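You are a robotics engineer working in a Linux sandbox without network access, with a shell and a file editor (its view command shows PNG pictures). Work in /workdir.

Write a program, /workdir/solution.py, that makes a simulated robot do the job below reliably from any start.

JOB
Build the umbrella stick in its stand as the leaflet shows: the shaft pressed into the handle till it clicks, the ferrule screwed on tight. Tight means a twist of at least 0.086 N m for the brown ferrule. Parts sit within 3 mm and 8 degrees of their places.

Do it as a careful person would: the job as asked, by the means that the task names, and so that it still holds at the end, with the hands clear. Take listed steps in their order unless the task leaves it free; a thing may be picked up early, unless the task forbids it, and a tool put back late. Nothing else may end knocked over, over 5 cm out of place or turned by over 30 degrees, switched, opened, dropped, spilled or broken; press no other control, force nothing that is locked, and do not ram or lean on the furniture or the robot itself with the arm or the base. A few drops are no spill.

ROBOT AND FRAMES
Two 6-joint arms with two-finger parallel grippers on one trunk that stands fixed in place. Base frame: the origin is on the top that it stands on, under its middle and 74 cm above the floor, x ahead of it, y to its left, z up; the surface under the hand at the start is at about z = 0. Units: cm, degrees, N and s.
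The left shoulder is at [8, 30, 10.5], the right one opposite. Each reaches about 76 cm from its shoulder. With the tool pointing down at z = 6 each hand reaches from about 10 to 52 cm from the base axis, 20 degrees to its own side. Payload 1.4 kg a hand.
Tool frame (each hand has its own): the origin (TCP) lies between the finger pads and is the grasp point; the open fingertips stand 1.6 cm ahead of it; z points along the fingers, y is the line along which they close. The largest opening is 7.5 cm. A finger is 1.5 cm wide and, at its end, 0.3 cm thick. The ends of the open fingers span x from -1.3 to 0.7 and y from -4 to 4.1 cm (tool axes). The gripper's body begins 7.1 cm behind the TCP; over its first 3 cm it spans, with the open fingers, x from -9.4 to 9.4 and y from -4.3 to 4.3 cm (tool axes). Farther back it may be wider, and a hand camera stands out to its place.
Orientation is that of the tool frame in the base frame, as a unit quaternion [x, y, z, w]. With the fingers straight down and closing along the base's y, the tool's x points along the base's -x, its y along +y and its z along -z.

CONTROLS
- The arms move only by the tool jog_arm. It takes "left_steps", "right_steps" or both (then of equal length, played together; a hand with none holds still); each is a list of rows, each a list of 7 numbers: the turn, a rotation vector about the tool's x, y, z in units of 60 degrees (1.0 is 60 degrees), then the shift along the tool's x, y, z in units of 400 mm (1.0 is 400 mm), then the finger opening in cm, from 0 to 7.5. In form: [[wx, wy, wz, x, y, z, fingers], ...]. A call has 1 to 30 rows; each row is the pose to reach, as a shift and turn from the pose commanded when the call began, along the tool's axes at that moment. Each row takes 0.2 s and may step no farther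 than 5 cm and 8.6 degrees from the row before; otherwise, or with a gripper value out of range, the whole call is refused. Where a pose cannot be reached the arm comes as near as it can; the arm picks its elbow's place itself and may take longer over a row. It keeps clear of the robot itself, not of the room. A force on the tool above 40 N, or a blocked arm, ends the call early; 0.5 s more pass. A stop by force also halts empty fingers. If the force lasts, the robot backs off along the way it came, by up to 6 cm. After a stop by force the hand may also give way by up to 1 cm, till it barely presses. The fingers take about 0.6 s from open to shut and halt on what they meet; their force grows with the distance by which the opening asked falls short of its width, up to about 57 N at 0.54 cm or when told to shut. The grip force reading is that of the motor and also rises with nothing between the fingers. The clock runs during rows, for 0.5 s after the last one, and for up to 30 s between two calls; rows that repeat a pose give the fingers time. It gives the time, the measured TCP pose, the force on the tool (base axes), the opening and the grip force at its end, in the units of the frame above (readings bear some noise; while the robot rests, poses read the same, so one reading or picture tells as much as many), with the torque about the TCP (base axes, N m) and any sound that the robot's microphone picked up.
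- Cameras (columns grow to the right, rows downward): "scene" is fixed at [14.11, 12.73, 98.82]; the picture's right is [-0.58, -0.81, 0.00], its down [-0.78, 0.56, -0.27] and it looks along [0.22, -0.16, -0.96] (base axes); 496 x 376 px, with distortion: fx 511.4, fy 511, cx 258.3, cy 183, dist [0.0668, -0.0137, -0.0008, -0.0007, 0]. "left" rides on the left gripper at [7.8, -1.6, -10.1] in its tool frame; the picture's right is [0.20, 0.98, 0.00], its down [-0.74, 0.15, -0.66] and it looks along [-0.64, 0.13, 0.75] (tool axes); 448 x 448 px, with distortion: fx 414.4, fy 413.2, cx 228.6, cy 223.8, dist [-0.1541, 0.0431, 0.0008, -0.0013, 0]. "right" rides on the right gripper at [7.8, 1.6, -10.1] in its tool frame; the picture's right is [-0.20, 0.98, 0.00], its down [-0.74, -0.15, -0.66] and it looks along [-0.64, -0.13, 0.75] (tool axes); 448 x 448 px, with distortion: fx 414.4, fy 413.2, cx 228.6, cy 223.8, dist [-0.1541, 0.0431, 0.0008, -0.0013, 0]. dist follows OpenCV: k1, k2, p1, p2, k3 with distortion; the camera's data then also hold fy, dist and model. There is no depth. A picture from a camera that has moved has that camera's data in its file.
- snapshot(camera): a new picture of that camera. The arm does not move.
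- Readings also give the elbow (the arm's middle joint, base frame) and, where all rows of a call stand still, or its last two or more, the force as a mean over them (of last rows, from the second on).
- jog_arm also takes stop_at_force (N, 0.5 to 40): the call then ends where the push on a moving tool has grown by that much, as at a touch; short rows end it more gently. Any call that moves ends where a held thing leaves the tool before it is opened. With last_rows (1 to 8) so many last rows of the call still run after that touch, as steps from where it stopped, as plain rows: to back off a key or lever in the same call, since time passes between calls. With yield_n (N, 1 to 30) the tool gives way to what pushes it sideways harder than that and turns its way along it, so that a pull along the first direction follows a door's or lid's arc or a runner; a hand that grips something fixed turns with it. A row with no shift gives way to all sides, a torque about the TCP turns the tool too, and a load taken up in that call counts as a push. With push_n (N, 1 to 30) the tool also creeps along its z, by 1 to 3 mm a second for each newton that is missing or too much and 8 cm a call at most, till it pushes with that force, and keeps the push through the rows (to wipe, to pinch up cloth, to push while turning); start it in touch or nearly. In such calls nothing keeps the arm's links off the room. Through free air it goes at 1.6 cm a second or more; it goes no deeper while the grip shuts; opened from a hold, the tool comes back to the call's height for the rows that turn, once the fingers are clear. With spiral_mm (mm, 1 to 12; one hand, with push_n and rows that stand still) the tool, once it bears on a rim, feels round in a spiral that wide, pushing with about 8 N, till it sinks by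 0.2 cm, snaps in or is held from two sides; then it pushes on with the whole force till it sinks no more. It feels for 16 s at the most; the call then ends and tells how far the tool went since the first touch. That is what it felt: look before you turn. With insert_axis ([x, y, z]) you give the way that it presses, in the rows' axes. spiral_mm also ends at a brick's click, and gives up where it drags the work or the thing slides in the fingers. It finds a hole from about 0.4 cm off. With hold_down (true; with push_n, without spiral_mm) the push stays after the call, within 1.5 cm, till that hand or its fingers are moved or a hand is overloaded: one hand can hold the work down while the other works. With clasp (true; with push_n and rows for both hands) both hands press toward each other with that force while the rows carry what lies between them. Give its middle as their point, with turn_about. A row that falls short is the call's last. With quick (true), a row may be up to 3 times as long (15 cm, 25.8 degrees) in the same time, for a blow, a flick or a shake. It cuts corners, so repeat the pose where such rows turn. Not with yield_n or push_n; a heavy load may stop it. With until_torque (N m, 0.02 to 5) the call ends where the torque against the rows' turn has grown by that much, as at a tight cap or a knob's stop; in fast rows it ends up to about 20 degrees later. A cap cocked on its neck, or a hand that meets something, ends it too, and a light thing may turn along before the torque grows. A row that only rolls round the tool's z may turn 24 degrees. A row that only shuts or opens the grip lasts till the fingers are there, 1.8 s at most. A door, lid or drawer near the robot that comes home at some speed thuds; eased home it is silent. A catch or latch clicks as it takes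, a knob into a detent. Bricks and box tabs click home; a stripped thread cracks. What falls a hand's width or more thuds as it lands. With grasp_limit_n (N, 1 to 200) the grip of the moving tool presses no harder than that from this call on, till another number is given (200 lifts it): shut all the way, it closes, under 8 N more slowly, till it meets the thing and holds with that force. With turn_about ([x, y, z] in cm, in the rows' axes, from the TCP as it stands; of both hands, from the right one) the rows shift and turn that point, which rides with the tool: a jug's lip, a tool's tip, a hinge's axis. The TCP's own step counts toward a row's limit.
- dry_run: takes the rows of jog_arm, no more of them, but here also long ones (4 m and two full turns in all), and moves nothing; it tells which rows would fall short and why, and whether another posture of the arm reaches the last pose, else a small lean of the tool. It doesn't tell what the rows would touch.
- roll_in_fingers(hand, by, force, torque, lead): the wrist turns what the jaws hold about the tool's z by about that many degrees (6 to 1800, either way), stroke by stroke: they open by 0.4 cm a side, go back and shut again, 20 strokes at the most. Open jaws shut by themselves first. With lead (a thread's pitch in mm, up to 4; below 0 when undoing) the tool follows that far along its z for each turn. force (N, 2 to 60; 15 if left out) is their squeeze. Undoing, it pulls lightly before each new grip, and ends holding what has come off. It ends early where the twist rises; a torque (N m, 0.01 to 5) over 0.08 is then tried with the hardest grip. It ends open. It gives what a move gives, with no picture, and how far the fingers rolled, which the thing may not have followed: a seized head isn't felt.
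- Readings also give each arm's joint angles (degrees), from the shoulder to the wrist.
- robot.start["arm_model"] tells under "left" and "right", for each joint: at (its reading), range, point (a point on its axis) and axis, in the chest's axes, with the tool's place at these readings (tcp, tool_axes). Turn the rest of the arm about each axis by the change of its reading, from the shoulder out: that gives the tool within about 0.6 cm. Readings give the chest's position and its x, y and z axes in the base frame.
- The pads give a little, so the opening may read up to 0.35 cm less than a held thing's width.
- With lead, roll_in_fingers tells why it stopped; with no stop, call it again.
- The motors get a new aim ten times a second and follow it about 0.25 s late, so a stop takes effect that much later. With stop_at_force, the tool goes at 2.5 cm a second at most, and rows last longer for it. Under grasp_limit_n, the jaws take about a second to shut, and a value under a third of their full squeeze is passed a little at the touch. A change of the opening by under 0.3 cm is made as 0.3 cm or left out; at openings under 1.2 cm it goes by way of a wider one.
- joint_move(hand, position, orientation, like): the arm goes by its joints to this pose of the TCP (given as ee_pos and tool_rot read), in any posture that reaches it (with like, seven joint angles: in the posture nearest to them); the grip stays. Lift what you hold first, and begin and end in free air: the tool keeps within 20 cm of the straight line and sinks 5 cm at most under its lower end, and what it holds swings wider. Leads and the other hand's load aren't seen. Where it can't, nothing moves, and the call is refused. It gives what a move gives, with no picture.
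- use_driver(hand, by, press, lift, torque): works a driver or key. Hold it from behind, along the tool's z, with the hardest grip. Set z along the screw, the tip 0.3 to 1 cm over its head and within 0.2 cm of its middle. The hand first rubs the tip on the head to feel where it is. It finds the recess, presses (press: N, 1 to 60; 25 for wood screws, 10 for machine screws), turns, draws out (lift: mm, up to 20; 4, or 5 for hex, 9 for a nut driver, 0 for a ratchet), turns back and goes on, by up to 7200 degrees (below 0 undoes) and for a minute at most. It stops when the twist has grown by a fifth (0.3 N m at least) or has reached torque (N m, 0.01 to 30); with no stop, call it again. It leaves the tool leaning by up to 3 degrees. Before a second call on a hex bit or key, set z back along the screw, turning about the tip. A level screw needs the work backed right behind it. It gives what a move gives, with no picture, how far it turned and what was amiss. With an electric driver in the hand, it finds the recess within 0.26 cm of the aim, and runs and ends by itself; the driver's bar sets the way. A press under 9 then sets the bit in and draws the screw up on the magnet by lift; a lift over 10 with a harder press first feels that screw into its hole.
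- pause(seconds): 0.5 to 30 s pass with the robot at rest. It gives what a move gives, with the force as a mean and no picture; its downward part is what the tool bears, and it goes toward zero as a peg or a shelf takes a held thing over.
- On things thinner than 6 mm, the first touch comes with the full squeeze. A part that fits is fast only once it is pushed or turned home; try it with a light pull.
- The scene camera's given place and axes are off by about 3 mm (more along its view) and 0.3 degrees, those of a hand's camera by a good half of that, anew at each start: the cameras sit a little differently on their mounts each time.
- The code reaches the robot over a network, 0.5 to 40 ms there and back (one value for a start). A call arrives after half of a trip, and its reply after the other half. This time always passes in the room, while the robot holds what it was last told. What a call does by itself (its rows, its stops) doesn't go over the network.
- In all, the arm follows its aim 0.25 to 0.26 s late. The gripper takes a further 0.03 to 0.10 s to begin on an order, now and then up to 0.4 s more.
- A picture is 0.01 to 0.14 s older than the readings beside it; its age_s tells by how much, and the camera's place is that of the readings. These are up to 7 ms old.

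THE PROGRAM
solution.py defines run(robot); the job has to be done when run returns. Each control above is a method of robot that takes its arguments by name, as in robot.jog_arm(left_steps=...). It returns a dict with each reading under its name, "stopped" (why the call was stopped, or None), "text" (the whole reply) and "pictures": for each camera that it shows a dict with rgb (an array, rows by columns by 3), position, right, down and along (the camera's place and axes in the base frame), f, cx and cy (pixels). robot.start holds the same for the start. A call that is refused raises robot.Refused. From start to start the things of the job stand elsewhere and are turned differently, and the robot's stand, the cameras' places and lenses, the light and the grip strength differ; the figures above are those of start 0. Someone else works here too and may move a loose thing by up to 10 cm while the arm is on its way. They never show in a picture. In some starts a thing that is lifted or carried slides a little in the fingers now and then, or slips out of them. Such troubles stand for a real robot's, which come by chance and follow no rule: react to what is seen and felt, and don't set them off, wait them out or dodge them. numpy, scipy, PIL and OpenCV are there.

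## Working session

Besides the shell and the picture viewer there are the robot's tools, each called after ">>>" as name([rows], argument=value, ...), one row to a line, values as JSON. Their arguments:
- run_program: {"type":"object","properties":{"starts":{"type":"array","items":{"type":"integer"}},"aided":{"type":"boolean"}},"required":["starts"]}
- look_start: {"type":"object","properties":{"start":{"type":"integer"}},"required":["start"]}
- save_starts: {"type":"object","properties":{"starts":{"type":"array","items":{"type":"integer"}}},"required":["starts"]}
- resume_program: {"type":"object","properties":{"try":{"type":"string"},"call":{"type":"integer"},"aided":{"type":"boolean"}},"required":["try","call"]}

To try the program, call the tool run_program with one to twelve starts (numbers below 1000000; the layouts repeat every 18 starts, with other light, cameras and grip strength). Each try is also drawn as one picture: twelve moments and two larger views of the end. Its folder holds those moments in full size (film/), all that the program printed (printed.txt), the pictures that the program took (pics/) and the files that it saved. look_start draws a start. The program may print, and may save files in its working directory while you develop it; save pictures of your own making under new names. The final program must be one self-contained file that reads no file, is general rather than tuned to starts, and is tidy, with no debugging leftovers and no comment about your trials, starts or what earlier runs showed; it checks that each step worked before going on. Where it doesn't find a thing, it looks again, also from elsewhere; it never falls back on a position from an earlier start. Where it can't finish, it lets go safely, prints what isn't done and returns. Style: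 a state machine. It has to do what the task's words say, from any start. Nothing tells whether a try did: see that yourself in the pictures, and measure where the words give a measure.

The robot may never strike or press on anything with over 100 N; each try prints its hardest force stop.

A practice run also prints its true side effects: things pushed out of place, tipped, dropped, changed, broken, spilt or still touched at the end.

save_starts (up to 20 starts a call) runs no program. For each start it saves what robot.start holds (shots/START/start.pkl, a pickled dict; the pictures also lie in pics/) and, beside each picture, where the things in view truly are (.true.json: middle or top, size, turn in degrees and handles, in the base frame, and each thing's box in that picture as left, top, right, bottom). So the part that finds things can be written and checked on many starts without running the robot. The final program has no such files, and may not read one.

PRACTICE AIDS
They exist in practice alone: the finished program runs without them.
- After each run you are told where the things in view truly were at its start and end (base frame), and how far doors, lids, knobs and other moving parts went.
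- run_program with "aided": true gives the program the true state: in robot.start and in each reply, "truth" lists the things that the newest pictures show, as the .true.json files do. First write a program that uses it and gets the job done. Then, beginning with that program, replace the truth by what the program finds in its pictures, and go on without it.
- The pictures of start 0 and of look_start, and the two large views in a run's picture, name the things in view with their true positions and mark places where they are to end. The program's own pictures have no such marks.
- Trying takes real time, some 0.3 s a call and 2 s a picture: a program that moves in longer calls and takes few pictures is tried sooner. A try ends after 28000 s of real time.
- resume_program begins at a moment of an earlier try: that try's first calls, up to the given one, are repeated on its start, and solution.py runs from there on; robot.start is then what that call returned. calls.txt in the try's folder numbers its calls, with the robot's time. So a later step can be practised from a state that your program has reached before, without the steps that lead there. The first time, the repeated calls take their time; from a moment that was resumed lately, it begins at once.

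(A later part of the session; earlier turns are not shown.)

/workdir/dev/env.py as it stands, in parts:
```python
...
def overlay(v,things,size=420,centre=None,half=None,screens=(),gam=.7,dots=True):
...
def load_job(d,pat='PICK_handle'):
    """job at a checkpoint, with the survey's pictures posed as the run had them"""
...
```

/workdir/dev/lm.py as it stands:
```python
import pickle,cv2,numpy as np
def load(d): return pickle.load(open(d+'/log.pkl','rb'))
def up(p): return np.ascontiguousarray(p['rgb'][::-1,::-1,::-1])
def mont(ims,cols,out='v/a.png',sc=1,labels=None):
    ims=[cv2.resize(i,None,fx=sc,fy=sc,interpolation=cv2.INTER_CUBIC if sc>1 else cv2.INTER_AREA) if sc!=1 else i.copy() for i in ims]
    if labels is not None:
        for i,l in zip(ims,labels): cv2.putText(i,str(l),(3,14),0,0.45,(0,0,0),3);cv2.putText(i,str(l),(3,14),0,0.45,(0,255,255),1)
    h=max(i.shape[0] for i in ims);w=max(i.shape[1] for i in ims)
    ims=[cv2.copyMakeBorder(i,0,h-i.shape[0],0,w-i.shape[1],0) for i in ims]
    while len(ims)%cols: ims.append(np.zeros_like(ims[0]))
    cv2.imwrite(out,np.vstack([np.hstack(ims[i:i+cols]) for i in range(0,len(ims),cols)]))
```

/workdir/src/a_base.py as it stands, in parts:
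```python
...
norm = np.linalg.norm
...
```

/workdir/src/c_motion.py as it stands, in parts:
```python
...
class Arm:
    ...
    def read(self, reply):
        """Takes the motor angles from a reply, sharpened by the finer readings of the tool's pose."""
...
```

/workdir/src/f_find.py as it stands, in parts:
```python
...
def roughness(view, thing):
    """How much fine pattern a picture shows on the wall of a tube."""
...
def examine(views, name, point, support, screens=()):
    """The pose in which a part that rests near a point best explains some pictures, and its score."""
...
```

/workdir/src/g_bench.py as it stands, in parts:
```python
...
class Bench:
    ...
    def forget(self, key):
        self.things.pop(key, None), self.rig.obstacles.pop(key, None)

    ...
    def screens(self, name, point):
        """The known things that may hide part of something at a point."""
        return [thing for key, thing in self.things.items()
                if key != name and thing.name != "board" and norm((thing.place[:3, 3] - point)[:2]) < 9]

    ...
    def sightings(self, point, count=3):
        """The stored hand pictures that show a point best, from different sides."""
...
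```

View /workdir/runs/031_start354/film.png

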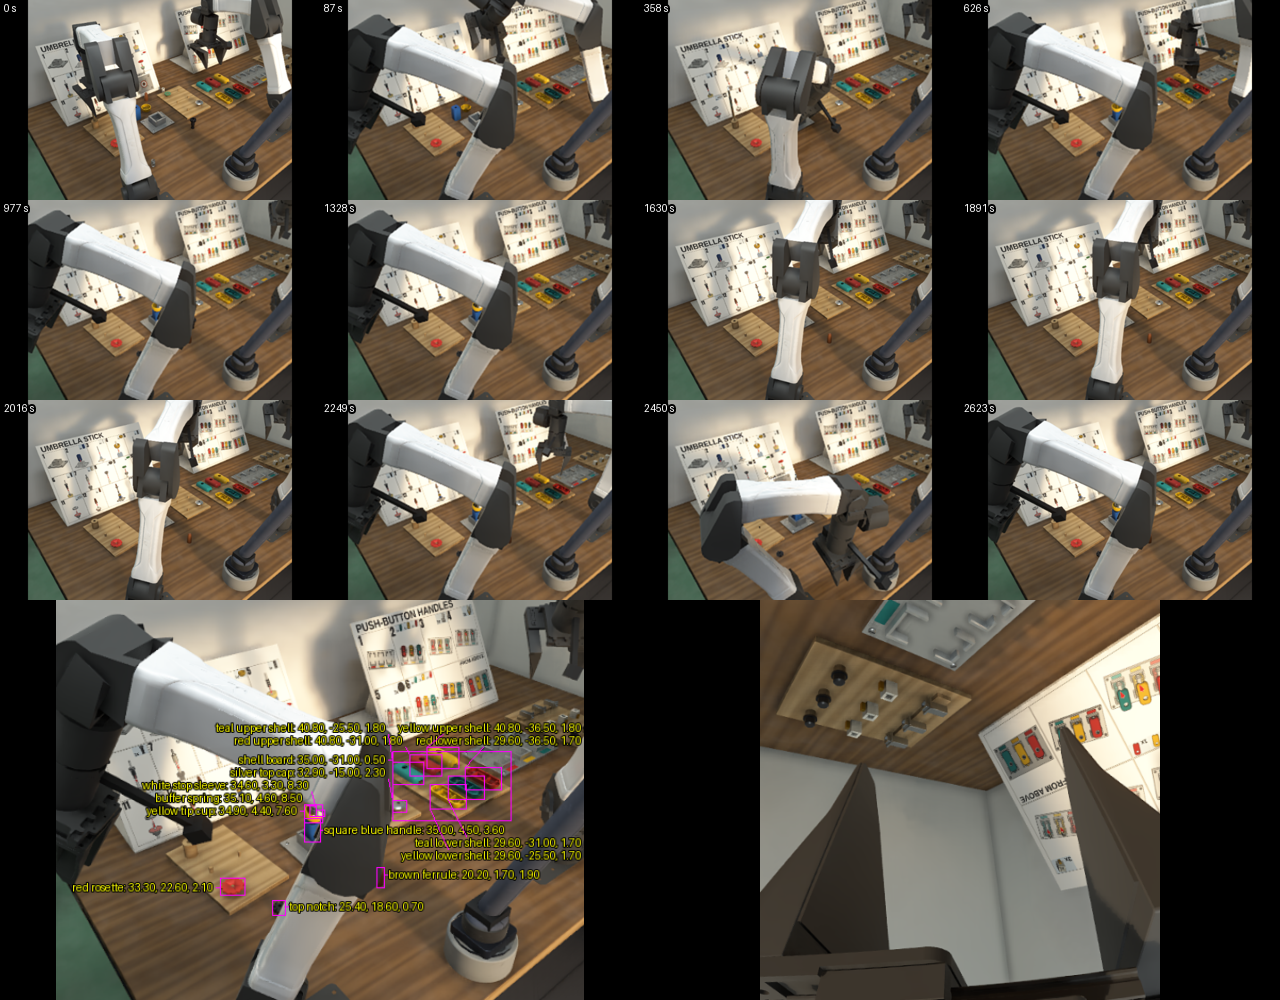

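```bash
cd /workdir; cut -c1-200 runs/031_start354/log.txt | sed -n '1,/PICK handle/p' | grep -e "sleeve" -e "runner" -e fixture -e TROUB -e calibr -e "spring" | sed -e 's/  */ /g' -e 's/array//g' | head -50; cat src/f_find.py
```

```text
[12 30s] fixture stand 0.94 [34.61 4. 0. ] 6 3
[12 30s] fixture board 1 0.92 [ 38.5 -12.75 0. ] 0 3
[12 30s] fixture board 2 0.81 [39.75 19.63 0. ] 6 3
[57 114s] calibrated 22 5192 [([ 0.67, 0.23, 0.09, -1.51, 0.05, -0.14]), ([-1.78, 0.52, 0.03, 1.05, -2.01, 5.76])] [-0.26 -1.36 0. ] [([34.86, 4.31]), ([ 39.06, -12.28]),
[64 157s] hints runner [(0.47, ([24., -4.])), (0.25, ([52., 25.])), (0.24, ([1., 5.])), (0.19, ([25., 44.])), (0.18, ([52., 30.])), (0.18, ([51., 27.])), (0.17, ([47
[68 176s] verify runner [24.32 -3.59 2.2 ] 2 0.61 [24.66 -4.07 2.06] [-0. -0. 1.]
[80 220s] hints sleeve [(0.63, ([ 49., -10.])), (0.26, ([ 7., -3.])), (0.22, ([ 34., -32.])), (0.22, ([45., 9.])), (0.2, ([ 26., -33.])), (0.2, ([ 33., -35.]))]
[80 220s] verify sleeve [49.19 -9.5 2. ] 2 0.2 [ 49.86 -10.42 1.09] [-0. -0. 1.]
[87 249s] verify sleeve [ 6.52 -2.72 0.68] 2 0.06 [ 5.09 -1.06 1. ] [-0.7 -0.69 0.19]
[92 261s] verify sleeve [ 33.82 -32.19 0.68] 2 0.04 [ 32.48 -30.79 0.4 ] [ 0.15 -0.98 0.11]
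[92 261s] verify sleeve [45.09 9.02 1.1 ] 3 0.01 [46.11 9.96 1.03] [-0.97 -0.09 -0.24]
[94 265s] verify sleeve [ 26.25 -33.15 1.1 ] 2 0.08 [ 26.43 -34.51 0.84] [1. 0.03 0.06]
[94 265s] verify sleeve [ 33.07 -35.27 0.68] 2 0.07 [ 31.44 -34.26 0.71] [ 0.01 0.98 -0.2 ]
[94 265s] hints sleeve [(0.73, ([ 50., -10.])), (0.5, ([37., 8.])), (0.45, ([54., 8.])), (0.42, ([40., 6.])), (0.39, ([41., 1.])), (0.38, ([37., 0.])), (0.38, (
[94 265s] verify sleeve [ 50.12 -10.48 1.1 ] 2 0.2 [ 49.84 -10.44 1.11] [-0. -0. 1.]
[94 265s] verify sleeve [37.04 7.84 1.48] 3 0.41 [37.55 7.95 1.01] [ 0.07 1. -0.07]
[94 265s] verify sleeve [54.04 7.66 0.68] 3 0.18 [53.71 8.35 1. ] [ 0.4 0.91 -0.08]
[94 265s] verify sleeve [39.92 6.33 0.68] 3 0.64 [38.55 6.77 0.44] [-0.04 -1. 0.03]
[94 265s] hints spring [(0.59, ([ 51., -11.])), (0.32, ([ 7., -3.])), (0.23, ([ 34., -32.])), (0.23, ([ 33., -35.])), (0.19, ([ 27., -34.])), (0.19, ([ 44., -30.])), (0.1
[94 265s] verify spring [ 51.43 -11.07 0.6 ] 2 0.38 [ 50.11 -10.35 1.67] [ 0. -0. 1.]
[94 265s] verify spring [ 6.58 -2.72 0.6 ] 2 0.02 [ 5.02 -1.22 1.04] [ 0.7 0.71 -0.07]
[94 265s] verify spring [ 33.97 -32.44 0.6 ] 2 0.06 [ 32.55 -31.08 0.4 ] [-0.02 -1. 0. ]
[94 265s] verify spring [ 33.17 -34.56 0.6 ] 2 0.04 [ 31.78 -33.42 0.23] [-0.97 -0.23 -0.07]
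[94 265s] hints spring [(0.67, ([ 51., -11.])), (0.59, ([54., 9.])), (0.57, ([ 49., -10.])), (0.45, ([62., 46.])), (0.45, ([38., 3.])), (0.42, ([40., 7.])), (0.41, arr
[94 265s] verify spring [ 51.16 -10.84 0.6 ] 2 0.37 [ 50.11 -10.33 1.68] [ 0. -0. 1.]
[94 265s] verify spring [54.24 8.64 0.6 ] 2 0.52 [53.86 8.25 0.91] [-0.24 0.95 0.22]
[94 265s] verify spring [48.78 -9.94 2.2 ] 2 0.38 [ 49.92 -10.43 1.92] [-0. 0. 1.]
[97 302s] verify spring [62.14 46.5 0.6 ] 2 0.07 [61.56 46.63 1.15] [ 1. -0.01 -0.02]
[97 302s] verify spring [38.46 2.92 1.4 ] 3 0.46 [37.88 3.99 1.54] [ 0.05 -0.99 -0.1 ]
[97 302s] verify spring [40.04 6.6 0.6 ] 2 0.21 [38.72 6.87 0.41] [-0.14 0.99 0.09]
[97 302s] verify spring [54.12 -2.49 0.6 ] 2 0.43 [53.58 -1.92 0.52] [ 0.04 1. -0.01]


# -------------------------------------------------------------------------------- finding things

# A shade is (log red/green, log green/blue, log brightness); a colour is a list of ranges of shades.
TABLE = np.array([0.29, 0.33, 4.62])
GREY = [((-0.08, -0.06, 4.3), (0.15, 0.19, 6.0))]
BLACK = [((-0.1, -0.1, 2.0), (0.18, 0.19, 4.5)), ((0.1, 0.05, 2.0), (0.35, 0.34, 3.7))]
COLOURS = {"stand": [((-0.08, -0.06, 4.5), (0.12, 0.14, 6.0))], "board": [((0.1, 0.36, 4.5), (0.25, 0.62, 6.0))],
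           "handle": [((-0.8, -0.8, 3.0), (-0.15, -0.18, 5.4))], "shaft": [((-0.1, -0.1, 2.0), (0.4, 0.6, 6.0))],
           "cup": [((0.12, 0.75, 3.3), (0.42, 2.5, 5.4))], "spring": GREY, "runner": BLACK, "sleeve": GREY, "notch": BLACK,
           "washer": [((-0.8, 0.15, 3.2), (-0.12, 0.7, 5.2))], "rosette": [((0.7, -0.1, 3.3), (1.6, 0.4, 5.3))],
           "table": [((0.22, 0.2, 3.6), (0.42, 0.44, 4.85))], "cap": GREY, "ferrule": [((0.45, 0.38, 3.0), (0.75, 0.85, 4.7))],
           "fingers": [((-0.1, -0.1, 2.0), (0.35, 0.34, 4.7))]}
CONTRASTS = {"stand": (-3.5, -3.5, 0.5), "board": (-7.0, 7.0, 2.3)}      # from the table's shade to a plate's
SURE = 0.6
VIEW_DOUBT = np.repeat([0.06, 0.1], 3)
WORK_AREA = np.array([[-2.0, -38.0], [60.0, 44.0]])


@functools.lru_cache(6)
def shades(view):
    logs = np.log(cv2.GaussianBlur(view.rgb.astype(np.float32), (0, 0), 1.0 if view.arm else 0.4) + 8)
    return np.dstack([logs[..., 0] - logs[..., 1], logs[..., 1] - logs[..., 2], logs.mean(2)])


def table_tint(views):
    """A camera's colour cast, from the wood of the table."""
    grid = np.mgrid[8:48, -22:25, 0:1].reshape(3, -1).T
    wood = np.vstack([sample(shades(view), view.project(grid[in_sight(view, grid)])) for view in views])
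    wood = wood[wood[:, 0] > np.percentile(wood[:, 0], 40)]
    return np.clip(np.median(wood, 0) - TABLE, [-0.12, -0.12, -0.3], [0.12, 0.12, 0.3])


@functools.lru_cache(8)
def layers(view, name):
    """A picture's shades, and as a fourth layer how well each pixel has a thing's colour, from 0 to 1."""
    image = shades(view) - view.tint.astype(np.float32)
    beyond = [np.sum((np.maximum(np.maximum(low - image, image - high), 0) / np.float32([0.06, 0.07, 0.25])) ** 2, 2)
              for low, high in np.float32(COLOURS[name])]
    return np.dstack([image, 1 / (1 + np.min(beyond, 0)) ** 2])


def looks(view, thing):
    """The layers by which a thing is known; a spring in the fingers goes by its ribs."""
    if thing.name == "spring" and thing.holder:
        return ribbing(view, thing)[..., None] * np.float32([0.25, 0, 0, 1])
    return layers(view, thing.name)


def all_round(edges, normals):
    """The mean of some edges' strengths (..., n), lessened where one side of the outline has none."""
    sides = np.maximum(normals @ circle(1, 0, 6)[:, :2].T - 0.3, 0)
    return np.sqrt(edges.mean(-1) * np.exp(np.log((edges @ sides + 0.4) / (sides.sum(0) + 1)).mean(-1)))


def colour_chart(view, thing, reach, screens):
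    """How well a thing's outline and colour fit a picture at shifts of up to `reach` pixels, and the chart's step."""
    place, step = thing.seen_at(view), np.clip(reach / 14, 0.6, 2.2)
    eye = carry(inverse(place), view.eye)
    size = thing.shape.radius * view.focal[0] / norm(eye - thing.shape.middle)
    points, pixels, normals, rim = contour(view, thing, screens, np.clip(size / 7, 1.0, 8.0))
    skin = carry(place, thing.shape.skin(eye, 30))
    skin = view.project(skin[in_sight(view, skin, screens)])
    if rim.sum() < 8 or len(skin) < 4:
        return None
    gap = 2.2 if view.arm else 1.3
    beside = carry(inverse(place) @ view.pose, 300 * view.rays(pixels + gap * normals))
    outer = np.flatnonzero(rim & ~blocked(eye, beside, thing.shape.quads))
    outer = outer[::len(outer) // 120 + 1]
    if len(outer) < 8:
        return None
    image, line = looks(view, thing), np.arange(-int(reach / step) - 1, int(reach / step) + 2) * step
    shifts = np.stack(np.meshgrid(line, line), -1)[:, :, None]
    inner, out = (sample(image, shifts + (pixels + way * gap * normals)[outer]) for way in (-1, 1))
    contrast = np.sum(((inner - out)[..., :3] / np.float32((0.1, 0.12, 0.3))) ** 2, -1)
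    edges = contrast / (contrast + 1) * (0.25 + 0.75 * inner[..., 3])
    if thing.name != "shaft":
        edges *= 1 - 0.4 * out[..., 3]
    filling = np.sqrt(sample(image, shifts + skin)[..., 3].mean(-1))
    return all_round(edges, normals[outer]) * filling * (1 - np.exp(-len(outer) / 8)), step


@functools.lru_cache(4)
def edge_layers(view):
    """How clearly an edge runs through each pixel, for each of twelve directions across it."""
    dx, dy, grain = gradients(view)
    xx, xy, yy = (np.einsum("ijk,ijk->ij", a, b) for a, b in ((dx, dx), (dx, dy), (dy, dy)))
    ways = np.float32(circle(1, 0, 24)[:12, :2])
    across, found = [np.sqrt(abs(c * c * xx + 2 * c * s * xy + s * s * yy)) for c, s in ways], []
    for k, way in enumerate(np.round(1.2 * ways).astype(int)):
        clean = np.maximum(across[k] - 0.8 * across[k - 6] - np.float32(grain), 0)
        clean *= across[k] >= np.maximum(np.roll(across[k], way, (1, 0)), np.roll(across[k], -way, (1, 0)))
        found.append(cv2.GaussianBlur(cv2.dilate(clean / (clean + np.float32(4 * grain)), None), (0, 0), 0.7))
    return np.array(found)


def edge_chart(view, thing, reach, screens):
    """How well a thing's edges lie on a picture's at shifts of up to `reach` pixels, and the chart's step."""
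    _, pixels, normals, _ = contour(view, thing, screens, 4.0)
    if len(pixels) < 10:
        return None
    edges, size = edge_layers(view), (2 * int(reach) + 3,) * 2
    ways = np.round(deg(np.arctan2(normals[:, 1], normals[:, 0])) / 15).astype(int) % 12
    patches = [cv2.getRectSubPix(edges[way], size, tuple(pixel)) for way, pixel in zip(ways, pixels)]
    return all_round(np.dstack(patches), normals), 1.0


def joint_chart(view, thing, reach, screens):
    """How well both a thing's colour and its edges fit a picture."""
    colour, edges = (charting(view, thing, reach, screens) for charting in (colour_chart, edge_chart))
    if colour is None or edges is None:
        return None
    line = (np.arange(len(edges[0])) - len(edges[0]) // 2) / colour[1] + len(colour[0]) // 2
    return np.sqrt(edges[0] * sample(np.float32(colour[0]), np.stack(np.meshgrid(line, line), -1))), 1.0


def locate(views, thing, reach, screens=(), charting=colour_chart):
    """Shifts a thing, by up to `reach` along each axis, to where the pictures show it best.

    Returns its score there, from 0 to 1, and the views that had it in sight.
    """
    pitch, most = (0.04, 22) if charting is edge_chart else (0.06, 14 if min(reach) else 24)
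    counts = [0 if r == 0 else int(np.clip(r / pitch, 3, most)) for r in reach]
    grid = np.stack(np.meshgrid(*[np.linspace(-1, 1, 2 * n + 1) for n in counts]), -1).reshape(-1, 3)
    scores, used = np.zeros(len(grid)), []
    for view in views:
        middle = carry(thing.seen_at(view), thing.shape.middle)
        if (middle - view.eye) @ view.pose[:3, 2] < 5:
            continue
        shifts = view.project(middle + grid * reach @ thing.frame(view)[:3, :3].T) - view.project(middle)
        chart, step = charting(view, thing, abs(shifts).max(), screens) or (None, None)
        if chart is not None:
            scores += sample(chart.astype(np.float32), shifts / step + len(chart) // 2)
            used.append(view)
    if not used:
        return 0.0, used
    best = np.argmax(scores * (1 - 0.06 * np.sum((grid * np.sign(reach)) ** 2, 1)))
    thing.place = moved(thing.place, grid[best] * reach)
    return scores[best] / len(used), used


def align(view, hand):
    """Shifts a watching camera so that it shows the fingers of the other hand where they are."""
    tool, opening = view.tools[hand], view.openings.pop(hand)
    fingers = Thing("fingers", tool, shape=Shape(*finger_lofts(opening, 0.0, FINGER[2:])))
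    if locate([view], fingers, (1.2, 1.2, 1.2), charting=joint_chart)[0] > 0.25:
        locate([view], fingers, (0.16, 0.16, 0.16), charting=edge_chart)
        view.correct(np.r_[(tool - fingers.place)[:3, 3], 0, 0, 0])
    view.openings[hand] = opening


def find_foot(views, rod, screens):
    """Slides a held rod, which can only have sunk, to where its sides end in the pictures. Returns whether that was far."""
    sunk = carry(inverse(rod.place), TIP)[2] - PARTS[rod.name].grip
    levels, evidence = np.arange(int(20 * max(sunk + 0.5, 0)), -90, -1) * 0.05, 0
    for view in views:
        axis = carry(rod.seen_at(view), np.outer(levels, UP))
        side = rod.shape.radius * unit(np.cross(axis[0] - axis[1], view.eye - axis))
        pixels = view.project([axis + side, axis - side])
        edges = sample(edge_layers(view)[round(heading(pixels[0, 0] - pixels[1, 0]) / 15) % 12], pixels)
        evidence += in_sight(view, axis, screens) * (np.where(levels > 0, edges.mean(0), edges.min(0)) - 0.25)
    gains = np.cumsum(evidence) - evidence[levels >= 0].sum()
    if gains.max() > 3:
        rod.place = rod.place @ pose(UP * levels[gains.argmax()])
    return gains.max() > 3


def track(views, held, target, reach):
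    """Finds a held part, which may have slid or turned in the fingers, and its target in two hands' pictures."""
    align(views[1], held.holder.hand)
    locate(views, target, (reach, reach, 0.3), [held], edge_chart)
    charting, options = colour_chart if held.name == "spring" else edge_chart, []
    slides, step = [(1.1, 0, 0.06), (1.0, 0, 0.3), (0.92, 0, 1.0)], np.clip(30 / held.shape.height, 2.5, 7.5)
    for weight, tilt, span in slides + [(0.88, count * step, 1.0) for count in (-1, 1, -2, 2, -3, 3)]:
        if tilt and (held.name == "spring" or max(option[0] for option in options) > SURE + 0.05):
            break
        option = held.at(moved(held.place, rotation=spin(1, tilt), about=np.zeros(3)))
        score = locate(views, option, (span, min(span, 0.12), span), [target], charting)[0]
        if span > 0.3:
            score = locate(views, option, (0.3, 0.12, 0.3), [target], charting)[0]
        options.append((weight * score, tilt, option.place))
    _, tilt, held.place = max(options, key=lambda option: option[0])
    turning = 3.0 if tilt else 0.3 if held.name == "spring" else 1.0
    doubts = {held: [0.12, 0.05, 0.12, 0.5, turning, 1.0], target: [0.15, 0.15, 0.1, 0.4, 0.4, 1.0], views[1]: 2 * VIEW_DOUBT}
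    for _ in range(3):
        fit(views, doubts, spreads=(2.0, 1.4, 1.0, 0.8))
        if held.name != "shaft" or not find_foot(views, held, [target]):
            break
    return np.array([o[0] for o in options])  #DBG


def is_tall(name):
    return SHAPES[name].height > 1.5 * SHAPES[name].radius


def tilt_of(thing):
    return angle_between(thing.place[:3, 2], UP)


def middle_of(thing):
    return carry(thing.place, thing.shape.middle)


def postures(name):
    """Turns in which a part may be met, each with how likely it is."""
    tall, turns = is_tall(name), [(spin(2, yaw), 1.0) for yaw in (range(0, 90, 22) if name == "handle" else [0])]
    turns += [(spin(2, yaw) @ spin(1, 90 if tall else 48), 0.9) for yaw in range(0, 360, 20 if tall else 30)]
    return turns + [(np.eye(3), 0.75)] * (not tall)


def resting(name, view, pixel, rotation, support):
    """A thing with its middle at a pixel and its lowest point on whatever supports it there."""
    shape, level = SHAPES[name], 0.6
    rise = -((shape.points - shape.middle) @ rotation[2]).min()
    for _ in range(2):
        level = support(name, view.on_level([pixel], level + rise)[0])
    return Thing(name, pose(view.on_level([pixel], level + rise)[0] - rotation @ shape.middle, rotation))


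def blobs(view, name, allowed, count):
    """Pixels in the middle of patches that have a thing's colour and size, the clearest first."""
    shape, ((x0, y0), (x1, y1)) = SHAPES[name], WORK_AREA
    grid = np.mgrid[x0:x1:0.2, y0:y1:0.2, 0:1].transpose(1, 2, 3, 0)[:, :, 0] + UP * (0.5 + shape.height / 2)
    pixels = view.project(grid)
    chart, size = sample(layers(view, name), pixels)[..., 3] * view.inside(pixels), 3 * shape.radius
    core = cv2.GaussianBlur(chart, (0, 0), size)
    around = [np.roll(core, step, (0, 1)) for step in np.round(circle(3.2 * size, 0, 8)[:, :2]).astype(int)]
    strength = core - (np.sort(around, 0)[-2] if size < 8 else 0)
    peaks = np.argwhere((strength == cv2.dilate(strength, np.ones((int(size) * 4 + 1,) * 2))) & (strength > 0.01))
    peaks = peaks[allowed(grid[tuple(peaks.T)]) & view.inside(pixels[tuple(peaks.T)])] if len(peaks) else peaks
    return [pixels[i, j] for i, j in sorted(peaks, key=lambda peak: -strength[tuple(peak)])[:count]]


def spill(view, thing):
    """The share of a brightly coloured thing's surroundings that has its colour as well."""
    if thing.name not in ("handle", "cup", "washer", "rosette"):
        return 0.0
    pixels, ways = view.project(carry(thing.place, thing.shape.points)), circle(1, 0, 24)[:, :2]
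    centre, gap = pixels.mean(0), 0.5 * view.focal[0] / norm(middle_of(thing) - view.eye) + 1
    return sample(layers(view, thing.name), centre + ways * (((pixels - centre) @ ways.T).max(0) + gap)[:, None])[:, 3].mean()


def hunt(view, name, allowed, support, count):
    """The places in a picture that look most like a thing, best first, with their scores."""
    found, reach = [], 0.5 + 0.25 * SHAPES[name].radius
    for pixel in blobs(view, name, allowed, count):
        options = [(resting(name, view, pixel, rotation, support), weight) for rotation, weight in postures(name)]
        options = [(weight * locate([view], thing, (reach, reach, 0))[0], thing) for thing, weight in options]
        score, thing = max(options, key=lambda option: option[0])
        found.append((score * (1 - spill(view, thing)) ** 2, thing))
    return sorted(found, key=lambda option: -option[0])


def find_plate(views, name, allowed):
    """How clearly a plain rectangular plate stands out from the table on all four sides, and the plate where it does so best."""
    pitch, middle, gap = 0.25, np.array([30.0, 0.0, 0.7]), 3
    line = np.arange(-170, 171) * pitch
    cells = np.stack(np.meshgrid(line, line, 0.0), -1)[:, :, 0]
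    size, coarse, charts = cells.shape[:2], cells[::4, ::4].reshape(-1, 3) + middle, []

    def spread_out(flags):
        return cv2.resize(np.float32(flags).reshape(cells[::4, ::4].shape[:2]), size)

    for view in views:
        shade, seen = sample(shades(view), view.project(cells + middle)), spread_out(in_sight(view, coarse))
        gaudy = np.any(abs(shade - (0.2, 0.35, 0))[..., :2] > (0.4, 0.55), -1)
        charts.append(np.float32(np.dstack([shade @ CONTRASTS[name], seen, gaudy * seen])))
    free, options = spread_out(allowed(coarse)), []
    halves = np.round(SHAPES[name].points[:, :2].max(0) / pitch).astype(int)
    for yaw in range(0, 180, 3):
        matrix = cv2.getRotationMatrix2D((size[0] // 2,) * 2, yaw, 1.0)
        score, *images = (cv2.warpAffine(chart, matrix, size) for chart in (free, *charts))
        inside = cv2.blur(sum(images), (2 * halves).tolist())
        score *= (1 - inside[..., 2] / (inside[..., 1] + 0.01)) ** 6
        for axis, way in itertools.product((0, 1), (1, -1)):
            sums = 0
            for image in images:
                inner, outer = (np.roll(image, -way * (halves[axis] + step), 1 - axis) for step in (-gap, gap))
                seen = inner[..., 1] * outer[..., 1]
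                sums += np.dstack([np.clip(inner[..., 0] - outer[..., 0] - 0.3, 0, 1) * seen, seen])
            sums = cv2.blur(sums / np.maximum(sums[..., 1:], 1), np.where([axis, 1 - axis], 2 * halves - 1, 1).tolist())
            score *= (sums[..., 0] + 0.015) / (sums[..., 1] + 0.06)
        cell = np.unravel_index(score.argmax(), score.shape)
        options.append((score[cell] ** 0.25, Thing(name, pose((spin(2, yaw) @ cells[cell] + middle) * [1, 1, 0], spin(2, yaw)))))
    return max(options, key=lambda option: option[0])


def roughness(view, thing):
    """How much fine pattern a picture shows on the wall of a tube."""
    place, shape = thing.seen_at(view), thing.shape
    eye = carry(inverse(place), view.eye)
    wall = np.vstack([circle(shape.radius, z) for z in np.linspace(0.2, 0.7, 8) * shape.height])
    wall = wall[unit(wall[:, :2]) @ unit(eye[:2]) > 0.6]
    grey = np.log(view.rgb.astype(np.float32).mean(2) + 30)
    detail = cv2.GaussianBlur(grey, (0, 0), 0.7) - cv2.GaussianBlur(grey, (0, 0), 1.6)
    return np.median(abs(sample(detail, view.project(carry(place, wall)))))


def examine(views, name, point, support, screens=()):
    """The pose in which a part that rests near a point best explains some pictures, and its score."""
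    shape, options, results = SHAPES[name], [], []
    for rotation, weight in postures(name):
        if weight < 1 and max(option[0] for option in options) > SURE + 0.1:
            break
        rise = -((shape.points - shape.middle) @ rotation[2]).min()
        thing = Thing(name, pose([*point[:2], support(name, point) + rise + 0.1] - rotation @ shape.middle, rotation))
        options.append((weight * locate(views, thing, (1.4, 1.4, 0.35), screens)[0], weight, thing))
    cameras = {view: VIEW_DOUBT for view in views}
    for _, weight, thing in sorted(options, key=lambda option: -option[0])[:4]:
        tilt = 1e-3 if weight == 1 or name == "notch" else 12
        found = fit(views, {thing: [0.3, 0.3, 0.15, tilt, tilt, 12], **cameras}, screens, keep=False)
        if tilt > 1 and tilt_of(thing) < (20 if is_tall(name) else 6):
            thing.place = moved(thing.place, rotation=swing(thing.place[:3, 2], UP), about=middle_of(thing))
        scores = [locate([view], thing.at(thing.place), (0.15, 0.15, 0.15), screens) for view in views]
        score = np.mean([score for score, used in scores if used] or 0)
        results.append((np.sqrt(weight) * score * (0.3 + np.mean([share for share, _ in found.values()])), score, thing))
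    _, score, thing = max(results, key=lambda result: result[0])
    if name in ("spring", "sleeve"):
        ribbed = np.clip(np.mean([roughness(view, thing) for view in views]) / 0.012 - 0.9, 0, 1)
        score *= 0.4 + 0.6 * (ribbed if name == "spring" else 1 - ribbed)
    return score * (1 - np.mean([spill(view, thing) for view in views])) ** 3, thing
```

```bash
cd /workdir; cat > /tmp/v354.py <<'E'
exec(open('/workdir/dev/env.py').read())
job,s,V,X=load_job('031_start354','PICK_handle');b=job.bench
b.forget('sleeve');b.forget('spring')
b.views=[v for v in b.views if v.call<=94]
ims=[];L=[]
for name,p in (('sleeve',[49.86,-10.42,1.1]),('sleeve',[38.55,6.77,.5]),('spring',[53.86,8.25,.9]),('spring',[19.2,17.5,1.3])):
    p=np.array(p);vs=b.sightings(p)
    if not vs: print('none',p);continue
    sc,t=examine(vs,name,p,b.support,b.screens(name,p));print(name,p,sc,[round(roughness(v,t),4) for v in vs],[norm(v.eye-p).round() for v in vs])
    for v in vs: ims.append(overlay(v,[t],420,half=50));L.append(f'{name} {v.index} {v.hand}')
mont(ims,4,labels=L)
E
OMP_NUM_THREADS=1 python /tmp/v354.py | head
```

```text
sleeve [ 49.86 -10.42   1.1 ] 0.1996977776243951 [np.float32(0.0304), np.float32(0.0386)] [np.float64(23.0), np.float64(24.0)]
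sleeve [38.55  6.77  0.5 ] 0.4550005992253621 [np.float32(0.0088), np.float32(0.0051), np.float32(0.0046)] [np.float64(25.0), np.float64(28.0), np.float64(32.0)]
spring [53.86  8.25  0.9 ] 0.5274903178215027 [np.float32(0.0384), np.float32(0.0258)] [np.float64(36.0), np.float64(36.0)]
spring [19.2 17.5  1.3] 0.45309245586395264 [np.float32(0.0302)] [np.float64(19.0)]
```

View /workdir/v/a.png

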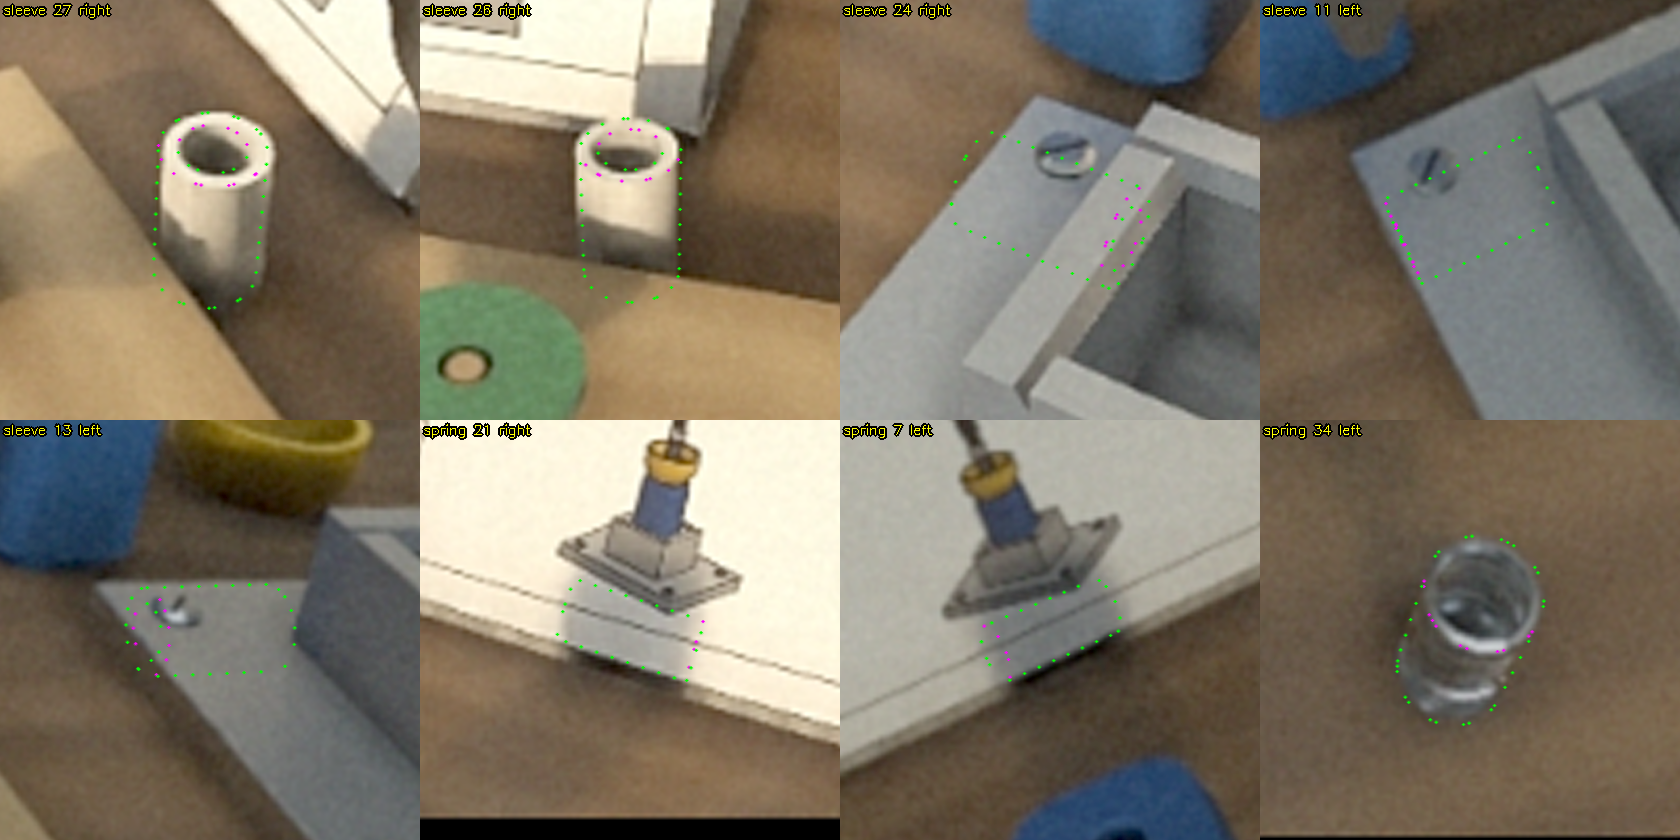

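```bash
cd /workdir; cat dev/survey_stats.py | head -40; cat src/y_debug.py; cat src/e_fit.py; ls runs | cut -c1-3 | uniq -c | tr '\n' ' '
```

```text
import glob,re,sys,collections,numpy as np
S=collections.defaultdict(list)
for f in sorted(sum((glob.glob(f'/workdir/runs/{p}*/log.txt') for p in sys.argv[1:]),[])):
    best=collections.defaultdict(float)
    for l in open(f):
        if '== NEXT' in l: break
        m=re.search(r'verify (\w+) \[.*?\] \d (\S+)',l)
        if m: best[m[1]]=max(best[m[1]],float(m[2]))
    for k,v in best.items(): S[k].append(v)
for k in S: print(k,np.sort(S[k])[:8],np.median(S[k]))


# DBG-BEGIN
np.set_printoptions(precision=2, suppress=True, linewidth=170)
LOG = open("log.txt", "w")
VIEWS, NUDGES, FITS, STATES, AIMS = [], [], [], [], {}
STD = ("t:", "left_", "right_", "chest", "left joints", "right joints")
def _log(self, *a):
    print(f"[{getattr(self, 'calls', 0)} {getattr(self, 'clock', 0):.0f}s]", *a, file=LOG, flush=True)
def _note(self, reply):
    self.calls = getattr(self, "calls", 0) + 1
    self.clock = reply.get("t", 0)
    self.truth = reply.get("truth", getattr(self, "truth", None))
    STATES.append((self.calls, {a.hand: (a.q.copy(), np.array(reply[a.hand + "_force"]), np.array(reply[a.hand + "_torque"]), a.opening, reply[a.hand + "_grip_force"]) for a in self.arms}))
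    extra = [l for l in reply["text"].splitlines() if not l.startswith(STD)]
    if extra and extra != ["taken"] or reply["stopped"]:
        self.log("REPLY", reply["stopped"], extra)
def _keep(self, view, picture):
    self.calls = getattr(self, "calls", 0) + 1
    view.index = len(VIEWS)
    VIEWS.append(dict(pic={k: v for k, v in picture.items() if k != "rgb"}, jpg=_spool(view.rgb), tint=view.tint, truth=getattr(self, "truth", None), hand=view.arm.hand if view.arm else None,
        pose=view.pose.copy(), tag=getattr(self, "tag", ""), call=self.calls,
        arms={a.hand: dict(q=a.q.copy(), slack=a.slack.copy(), opening=a.opening, offset=a.chain.offset.copy(), mount=a.mount, tool=a.tool,
                           load=a.load.name if a.load else None, in_hand=a.load.place.copy() if a.load else None) for a in self.arms}))
SPOOL = open("spool.bin", "w+b")
def _spool(rgb):
    data = cv2.imencode(".png", rgb)[1].tobytes(); SPOOL.write(data); return len(data)
def _dump(robot, extra=None):
    SPOOL.seek(0)
    for v in VIEWS: v["jpg"] = np.frombuffer(SPOOL.read(v["jpg"]), np.uint8)
    SPOOL.truncate(0)
    pickle.dump((robot.start, VIEWS, dict(extra or {}, nudges=NUDGES, fits=FITS, states=STATES, aims=AIMS)), open("views.pkl", "wb"))
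def _record(label, views, things):
    FITS.append((label, [(v.index, v.pose.copy(), {h: t.copy() for h, t in v.tools.items()}) for v in views],
                 [(t.name, t.place.copy(), t.holder.hand if t.holder else None) for t in things], [None if t.shape is SHAPES[t.name] else t.shape.lofts for t in things]))
    return len(FITS) - 1
Rig.log, Rig.note, Rig.keep = _log, _note, _keep
import sys, types, base64, zlib
def _module():
    m = types.ModuleType(__name__); m.__dict__.update(globals()); sys.modules[__name__] = m
def _checkpoint(job, state):
    _module()
    rig, bench = job.rig, job.bench
    saved = rig.robot, bench.views, bench.scenes
    rig.robot, bench.views, bench.scenes = None, [], []
    Shape.__reduce__ = lambda s: (Shape, tuple(s.lofts))
    open(f"ck_{rig.calls:04d}_{state.name}_{job.name}.pkl", "wb").write(pickle.dumps((job, state.name)))
    rig.robot, bench.views, bench.scenes = saved
def _resume(robot, blob):
    _module()
    job, state = pickle.loads(zlib.decompress(base64.b64decode(blob)))
    job.rig.robot = robot
    if isinstance(job.rig.wall, tuple): job.rig.wall = job.rig.wall[0] @ pose([-job.rig.wall[1], 0, 0])
    for k in ("at_stand", "fastened"): job.__dict__.setdefault(k, False)
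    job.__dict__.setdefault("cramped", collections.Counter())
    job.bench.__dict__.setdefault("misses", collections.defaultdict(list))
    if AT:
        job.rig.calls = AT[0] - 1
        job.rig.take(robot.start if "left_ee_pos" in robot.start else robot.pause(seconds=0.5))
        for a in job.rig.arms: a.aim = np.array(AT[1].get(a.hand, a.aim))
        for n, p, h in AT[2]:
            if h: job.arm.load.place = np.array(p)
            else: job.target = job.built().at(np.array(p))
    return job, State[state]
def _truth(rig, name):
    full = dict(handle='square blue handle',cup='yellow tip cup',spring='buffer spring',runner='slim runner',sleeve='white stop sleeve',notch='top notch',washer='green felt washer',rosette='red rosette',cap='silver top cap',shaft='short shaft',ferrule='brown ferrule').get(name)
    return "".join("<%.1f %.1f %.1f t%d y%d>" % (*t["centre"], t["tilt"], t["yaw"]) for t in getattr(rig, "truth", None) or [] if t["name"] == full)
RESUME = AT = None
STOP_AFTER = None
# DBG-END


# ------------------------------------------------------------------- fitting shapes to pictures

class Thing:
    """Something with a known shape; its place is in the base frame, or in the tool frame of its holder."""

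    def __init__(self, name, place, holder=None, shape=None):
        self.name, self.shape = name, shape or SHAPES[name]
        self.place, self.holder = place, holder

    def at(self, place):
        return Thing(self.name, place, self.holder, self.shape)

    def frame(self, view):
        return view.tools[self.holder.hand] if self.holder else np.eye(4)

    def seen_at(self, view):
        return self.frame(view) @ self.place


@functools.lru_cache(6)
def gradients(view):
    """A picture's slopes to the right and downward, and how large they are from grain alone."""
    smooth = cv2.GaussianBlur((view.rgb / np.float32(128)) ** 1.4, (0, 0), 0.7)
    gain = 2.5 / (cv2.GaussianBlur(smooth.mean(2), (0, 0), 6)[..., None] + 0.04) ** 0.6
    dx, dy = cv2.Scharr(smooth, -1, 1, 0) * gain, cv2.Scharr(smooth, -1, 0, 1) * gain
    return dx, dy, max(float(np.percentile(norm(dx[::2, ::2], axis=2), 45)), 0.6)


def ribbing(view, thing):
    """How much each pixel of a hand picture looks like the turns of a coil about a thing's axis, from 0 to 1."""
    foot, top = view.project(carry(thing.seen_at(view), [0 * UP, UP]))
    size, length = (view.width, view.height), int(np.clip(0.4 * norm(top - foot), 4, 20)) // 2 * 2 + 1
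    level = cv2.getRotationMatrix2D(tuple(foot), heading(top - foot), 1.0)
    grey = np.log(cv2.GaussianBlur(view.rgb.astype(np.float32).mean(2), (0, 0), 0.7) + 30)
    slope = cv2.Sobel(cv2.warpAffine(grey, level, size, borderMode=cv2.BORDER_REPLICATE), -1, 1, 0) / 8
    rises, falls = (cv2.dilate(np.maximum(way * slope, 0), np.ones((1, length))) for way in (1, -1))
    ribs = cv2.erode(np.minimum(rises, falls), np.ones((1, length - 2))) ** 2
    ribs /= ribs + max(0.012 ** 2, 9 * np.percentile(slope ** 2, 60))
    return cv2.warpAffine(ribs, level, size, flags=cv2.WARP_INVERSE_MAP | cv2.INTER_LINEAR)


def shadowed(view, points, balls):
    """Which points a camera cannot see for some balls."""
    centres, radii = balls
    sights, lengths = unit(points - view.eye), norm(points - view.eye, axis=-1)
    along = sights @ (centres - view.eye).T
    return np.any((norm(centres - view.eye, axis=1) ** 2 - along ** 2 < radii ** 2) & (along < lengths[..., None]), -1)


def in_sight(view, points, screens=()):
    """Which points lie in the picture, and behind no hand, no arm and no other thing."""
    quads = [carry(view.tools[hand], finger_quads(round(opening, 1), 0.1 if view.arm and view.arm.hand == hand else 0.18))
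             for hand, opening in view.openings.items()]
    quads += [carry(thing.seen_at(view), thing.shape.quads) for thing in screens]
    hidden = [blocked(view.eye, points, np.concatenate(quads))] + [shadowed(view, points, balls) for balls in view.balls]
    return view.inside(view.project(points)) & ~np.any(hidden, 0)


def contour(view, thing, screens=(), spacing=2.5):
    """The edges that a thing should show: points, pixels, outward normals, and which are rims."""
    place = thing.seen_at(view)
    eye = carry(inverse(place), view.eye)
    points, tangents, outward, rim = thing.shape.outline(eye, spacing * norm(eye - thing.shape.middle) / view.focal[0])
    points, tangents, outward = carry(place, points), tangents @ place[:3, :3].T, outward @ place[:3, :3].T
    pixels = view.project(points)
    normals = unit(view.project(points + 0.01 * tangents) - pixels)[:, ::-1] * [1, -1]
    normals *= np.where(np.sum(normals * (view.project(points + 0.01 * outward) - pixels), 1) < 0, -1, 1)[:, None]
    seen = in_sight(view, points, screens)
    return points[seen], pixels[seen], normals[seen], rim[seen]


def edge_peaks(view, thing, pixels, normals, reach):
    """Offsets and strengths (n, k) of the edges that the picture has along each normal of a thing."""
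    offsets = np.arange(-reach, reach + 0.1, 0.5)
    along = normals[:, None, None, ::-1] * [1, -1] * np.array([-1.3, 0, 1.3])[:, None]
    spots = pixels[:, None, None] + normals[:, None, None] * offsets[:, None, None] + along
    *slopes, grain = gradients(view)
    if thing.name == "spring" and thing.holder:
        ribs = cv2.GaussianBlur(ribbing(view, thing), (0, 0), 1.0)
        slopes, grain = [cv2.Scharr(ribs, -1, *way)[..., None] for way in ((1, 0), (0, 1))], 1.0
    dx, dy = (sample(slope, spots).mean(2) for slope in slopes)
    across = norm(dx * normals[:, None, :1] + dy * normals[:, None, 1:], axis=2)
    lengthwise = norm(dy * normals[:, None, :1] - dx * normals[:, None, 1:], axis=2)
    before, here, after = across[:, :-2], across[:, 1:-1], across[:, 2:]
    finer = 0.25 * (after - before) / np.maximum(2 * here - before - after, 1e-6)
    clean = np.maximum(here - 0.8 * lengthwise[:, 1:-1] - grain, 0)
    return offsets[1:-1] + np.clip(finer, -0.3, 0.3), (here > before) * (here >= after) * clean / (clean + 4 * grain)


def fit(views, doubts, screens=(), spreads=(3.0, 2.0, 1.4, 1.0, 0.8), keep=True):
    """Moves things and cameras until the things' edges lie on those in the pictures.

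    `doubts` gives, for each thing and view, how far it may shift along and turn about each axis.
    Returns for each thing and view the share of its edges that were found, and their number.
    """
    things = [item for item in doubts if isinstance(item, Thing)]
    items = things + list(views)
    doubt = np.concatenate([np.broadcast_to(doubts.get(item, 1e-4), 6) for item in items])
    total, support = np.zeros(len(doubt)), {}
    before = [(view.pose, dict(view.tools)) for view in views]
    for spread in spreads:
        rows, offsets, strengths = [], [], []
        for (j, view), (i, thing) in itertools.product(enumerate(views, len(things)), enumerate(things)):
            others = [other for other in (*things, *screens) if other is not thing]
            points, pixels, normals, rim = contour(view, thing, others)
            support[thing, view] = 0.0, len(points)
            if len(points) < 6:
                continue
            offset, strength = edge_peaks(view, thing, pixels, normals, 2 * spread + 1.5)
            pull = np.stack([np.sum((view.project(points + 0.01 * e) - pixels) * normals, 1) / 0.01 for e in np.eye(3)], 1)
            row, axes = np.zeros((len(points), len(doubt))), thing.frame(view)[:3, :3]
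            arms = points - carry(thing.seen_at(view), thing.shape.middle)
            row[:, 6 * i:6 * i + 6] = np.c_[pull @ axes, rad(np.cross(arms, pull)) @ axes]
            if thing.holder is None or thing.holder is not view.arm:
                row[:, 6 * j:6 * j + 6] = -np.c_[pull, rad(np.cross(points - view.eye, pull))]
            rows.append(row), offsets.append(offset), strengths.append(strength)
            support[thing, view] = np.mean(np.max(strength * (abs(offset) < 1.3), 1)[rim]) if rim.any() else 0.0, len(points)
        if not rows:
            break
        rows, offsets, strengths = map(np.concatenate, (rows, offsets, strengths))
        step = np.zeros(len(doubt))
        for _ in range(5):
            weights = strengths ** 2 * np.exp(-0.5 * ((offsets - (rows @ step)[:, None]) / spread) ** 2)
            sums = weights.sum(1) + 1e-9
            weighted = rows * (sums / (sums + 0.15))[:, None]
            step = np.linalg.solve(weighted.T @ rows + np.diag(doubt ** -2.0),
                                   weighted.T @ ((weights * offsets).sum(1) / sums) - total / doubt ** 2)
        total += step
        for item, change in zip(items, step.reshape(-1, 6)):
            if isinstance(item, Thing):
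                item.place = moved(item.place, change[:3], turn(change[3:]), carry(item.place, item.shape.middle))
            else:
                item.correct(change)
    if not keep:
        for view, old in zip(views, before):
            view.pose, view.tools = old
    return support
      1 002       1 003       1 004       3 006       3 007       2 008       2 009       4 010       9 011       2 012       1 013       4 014       1 015       4 016       6 017      11 018      11 022       1 023       2 024       1 025      11 026      11 027      12 028      12 029      12 030      12 031 
```

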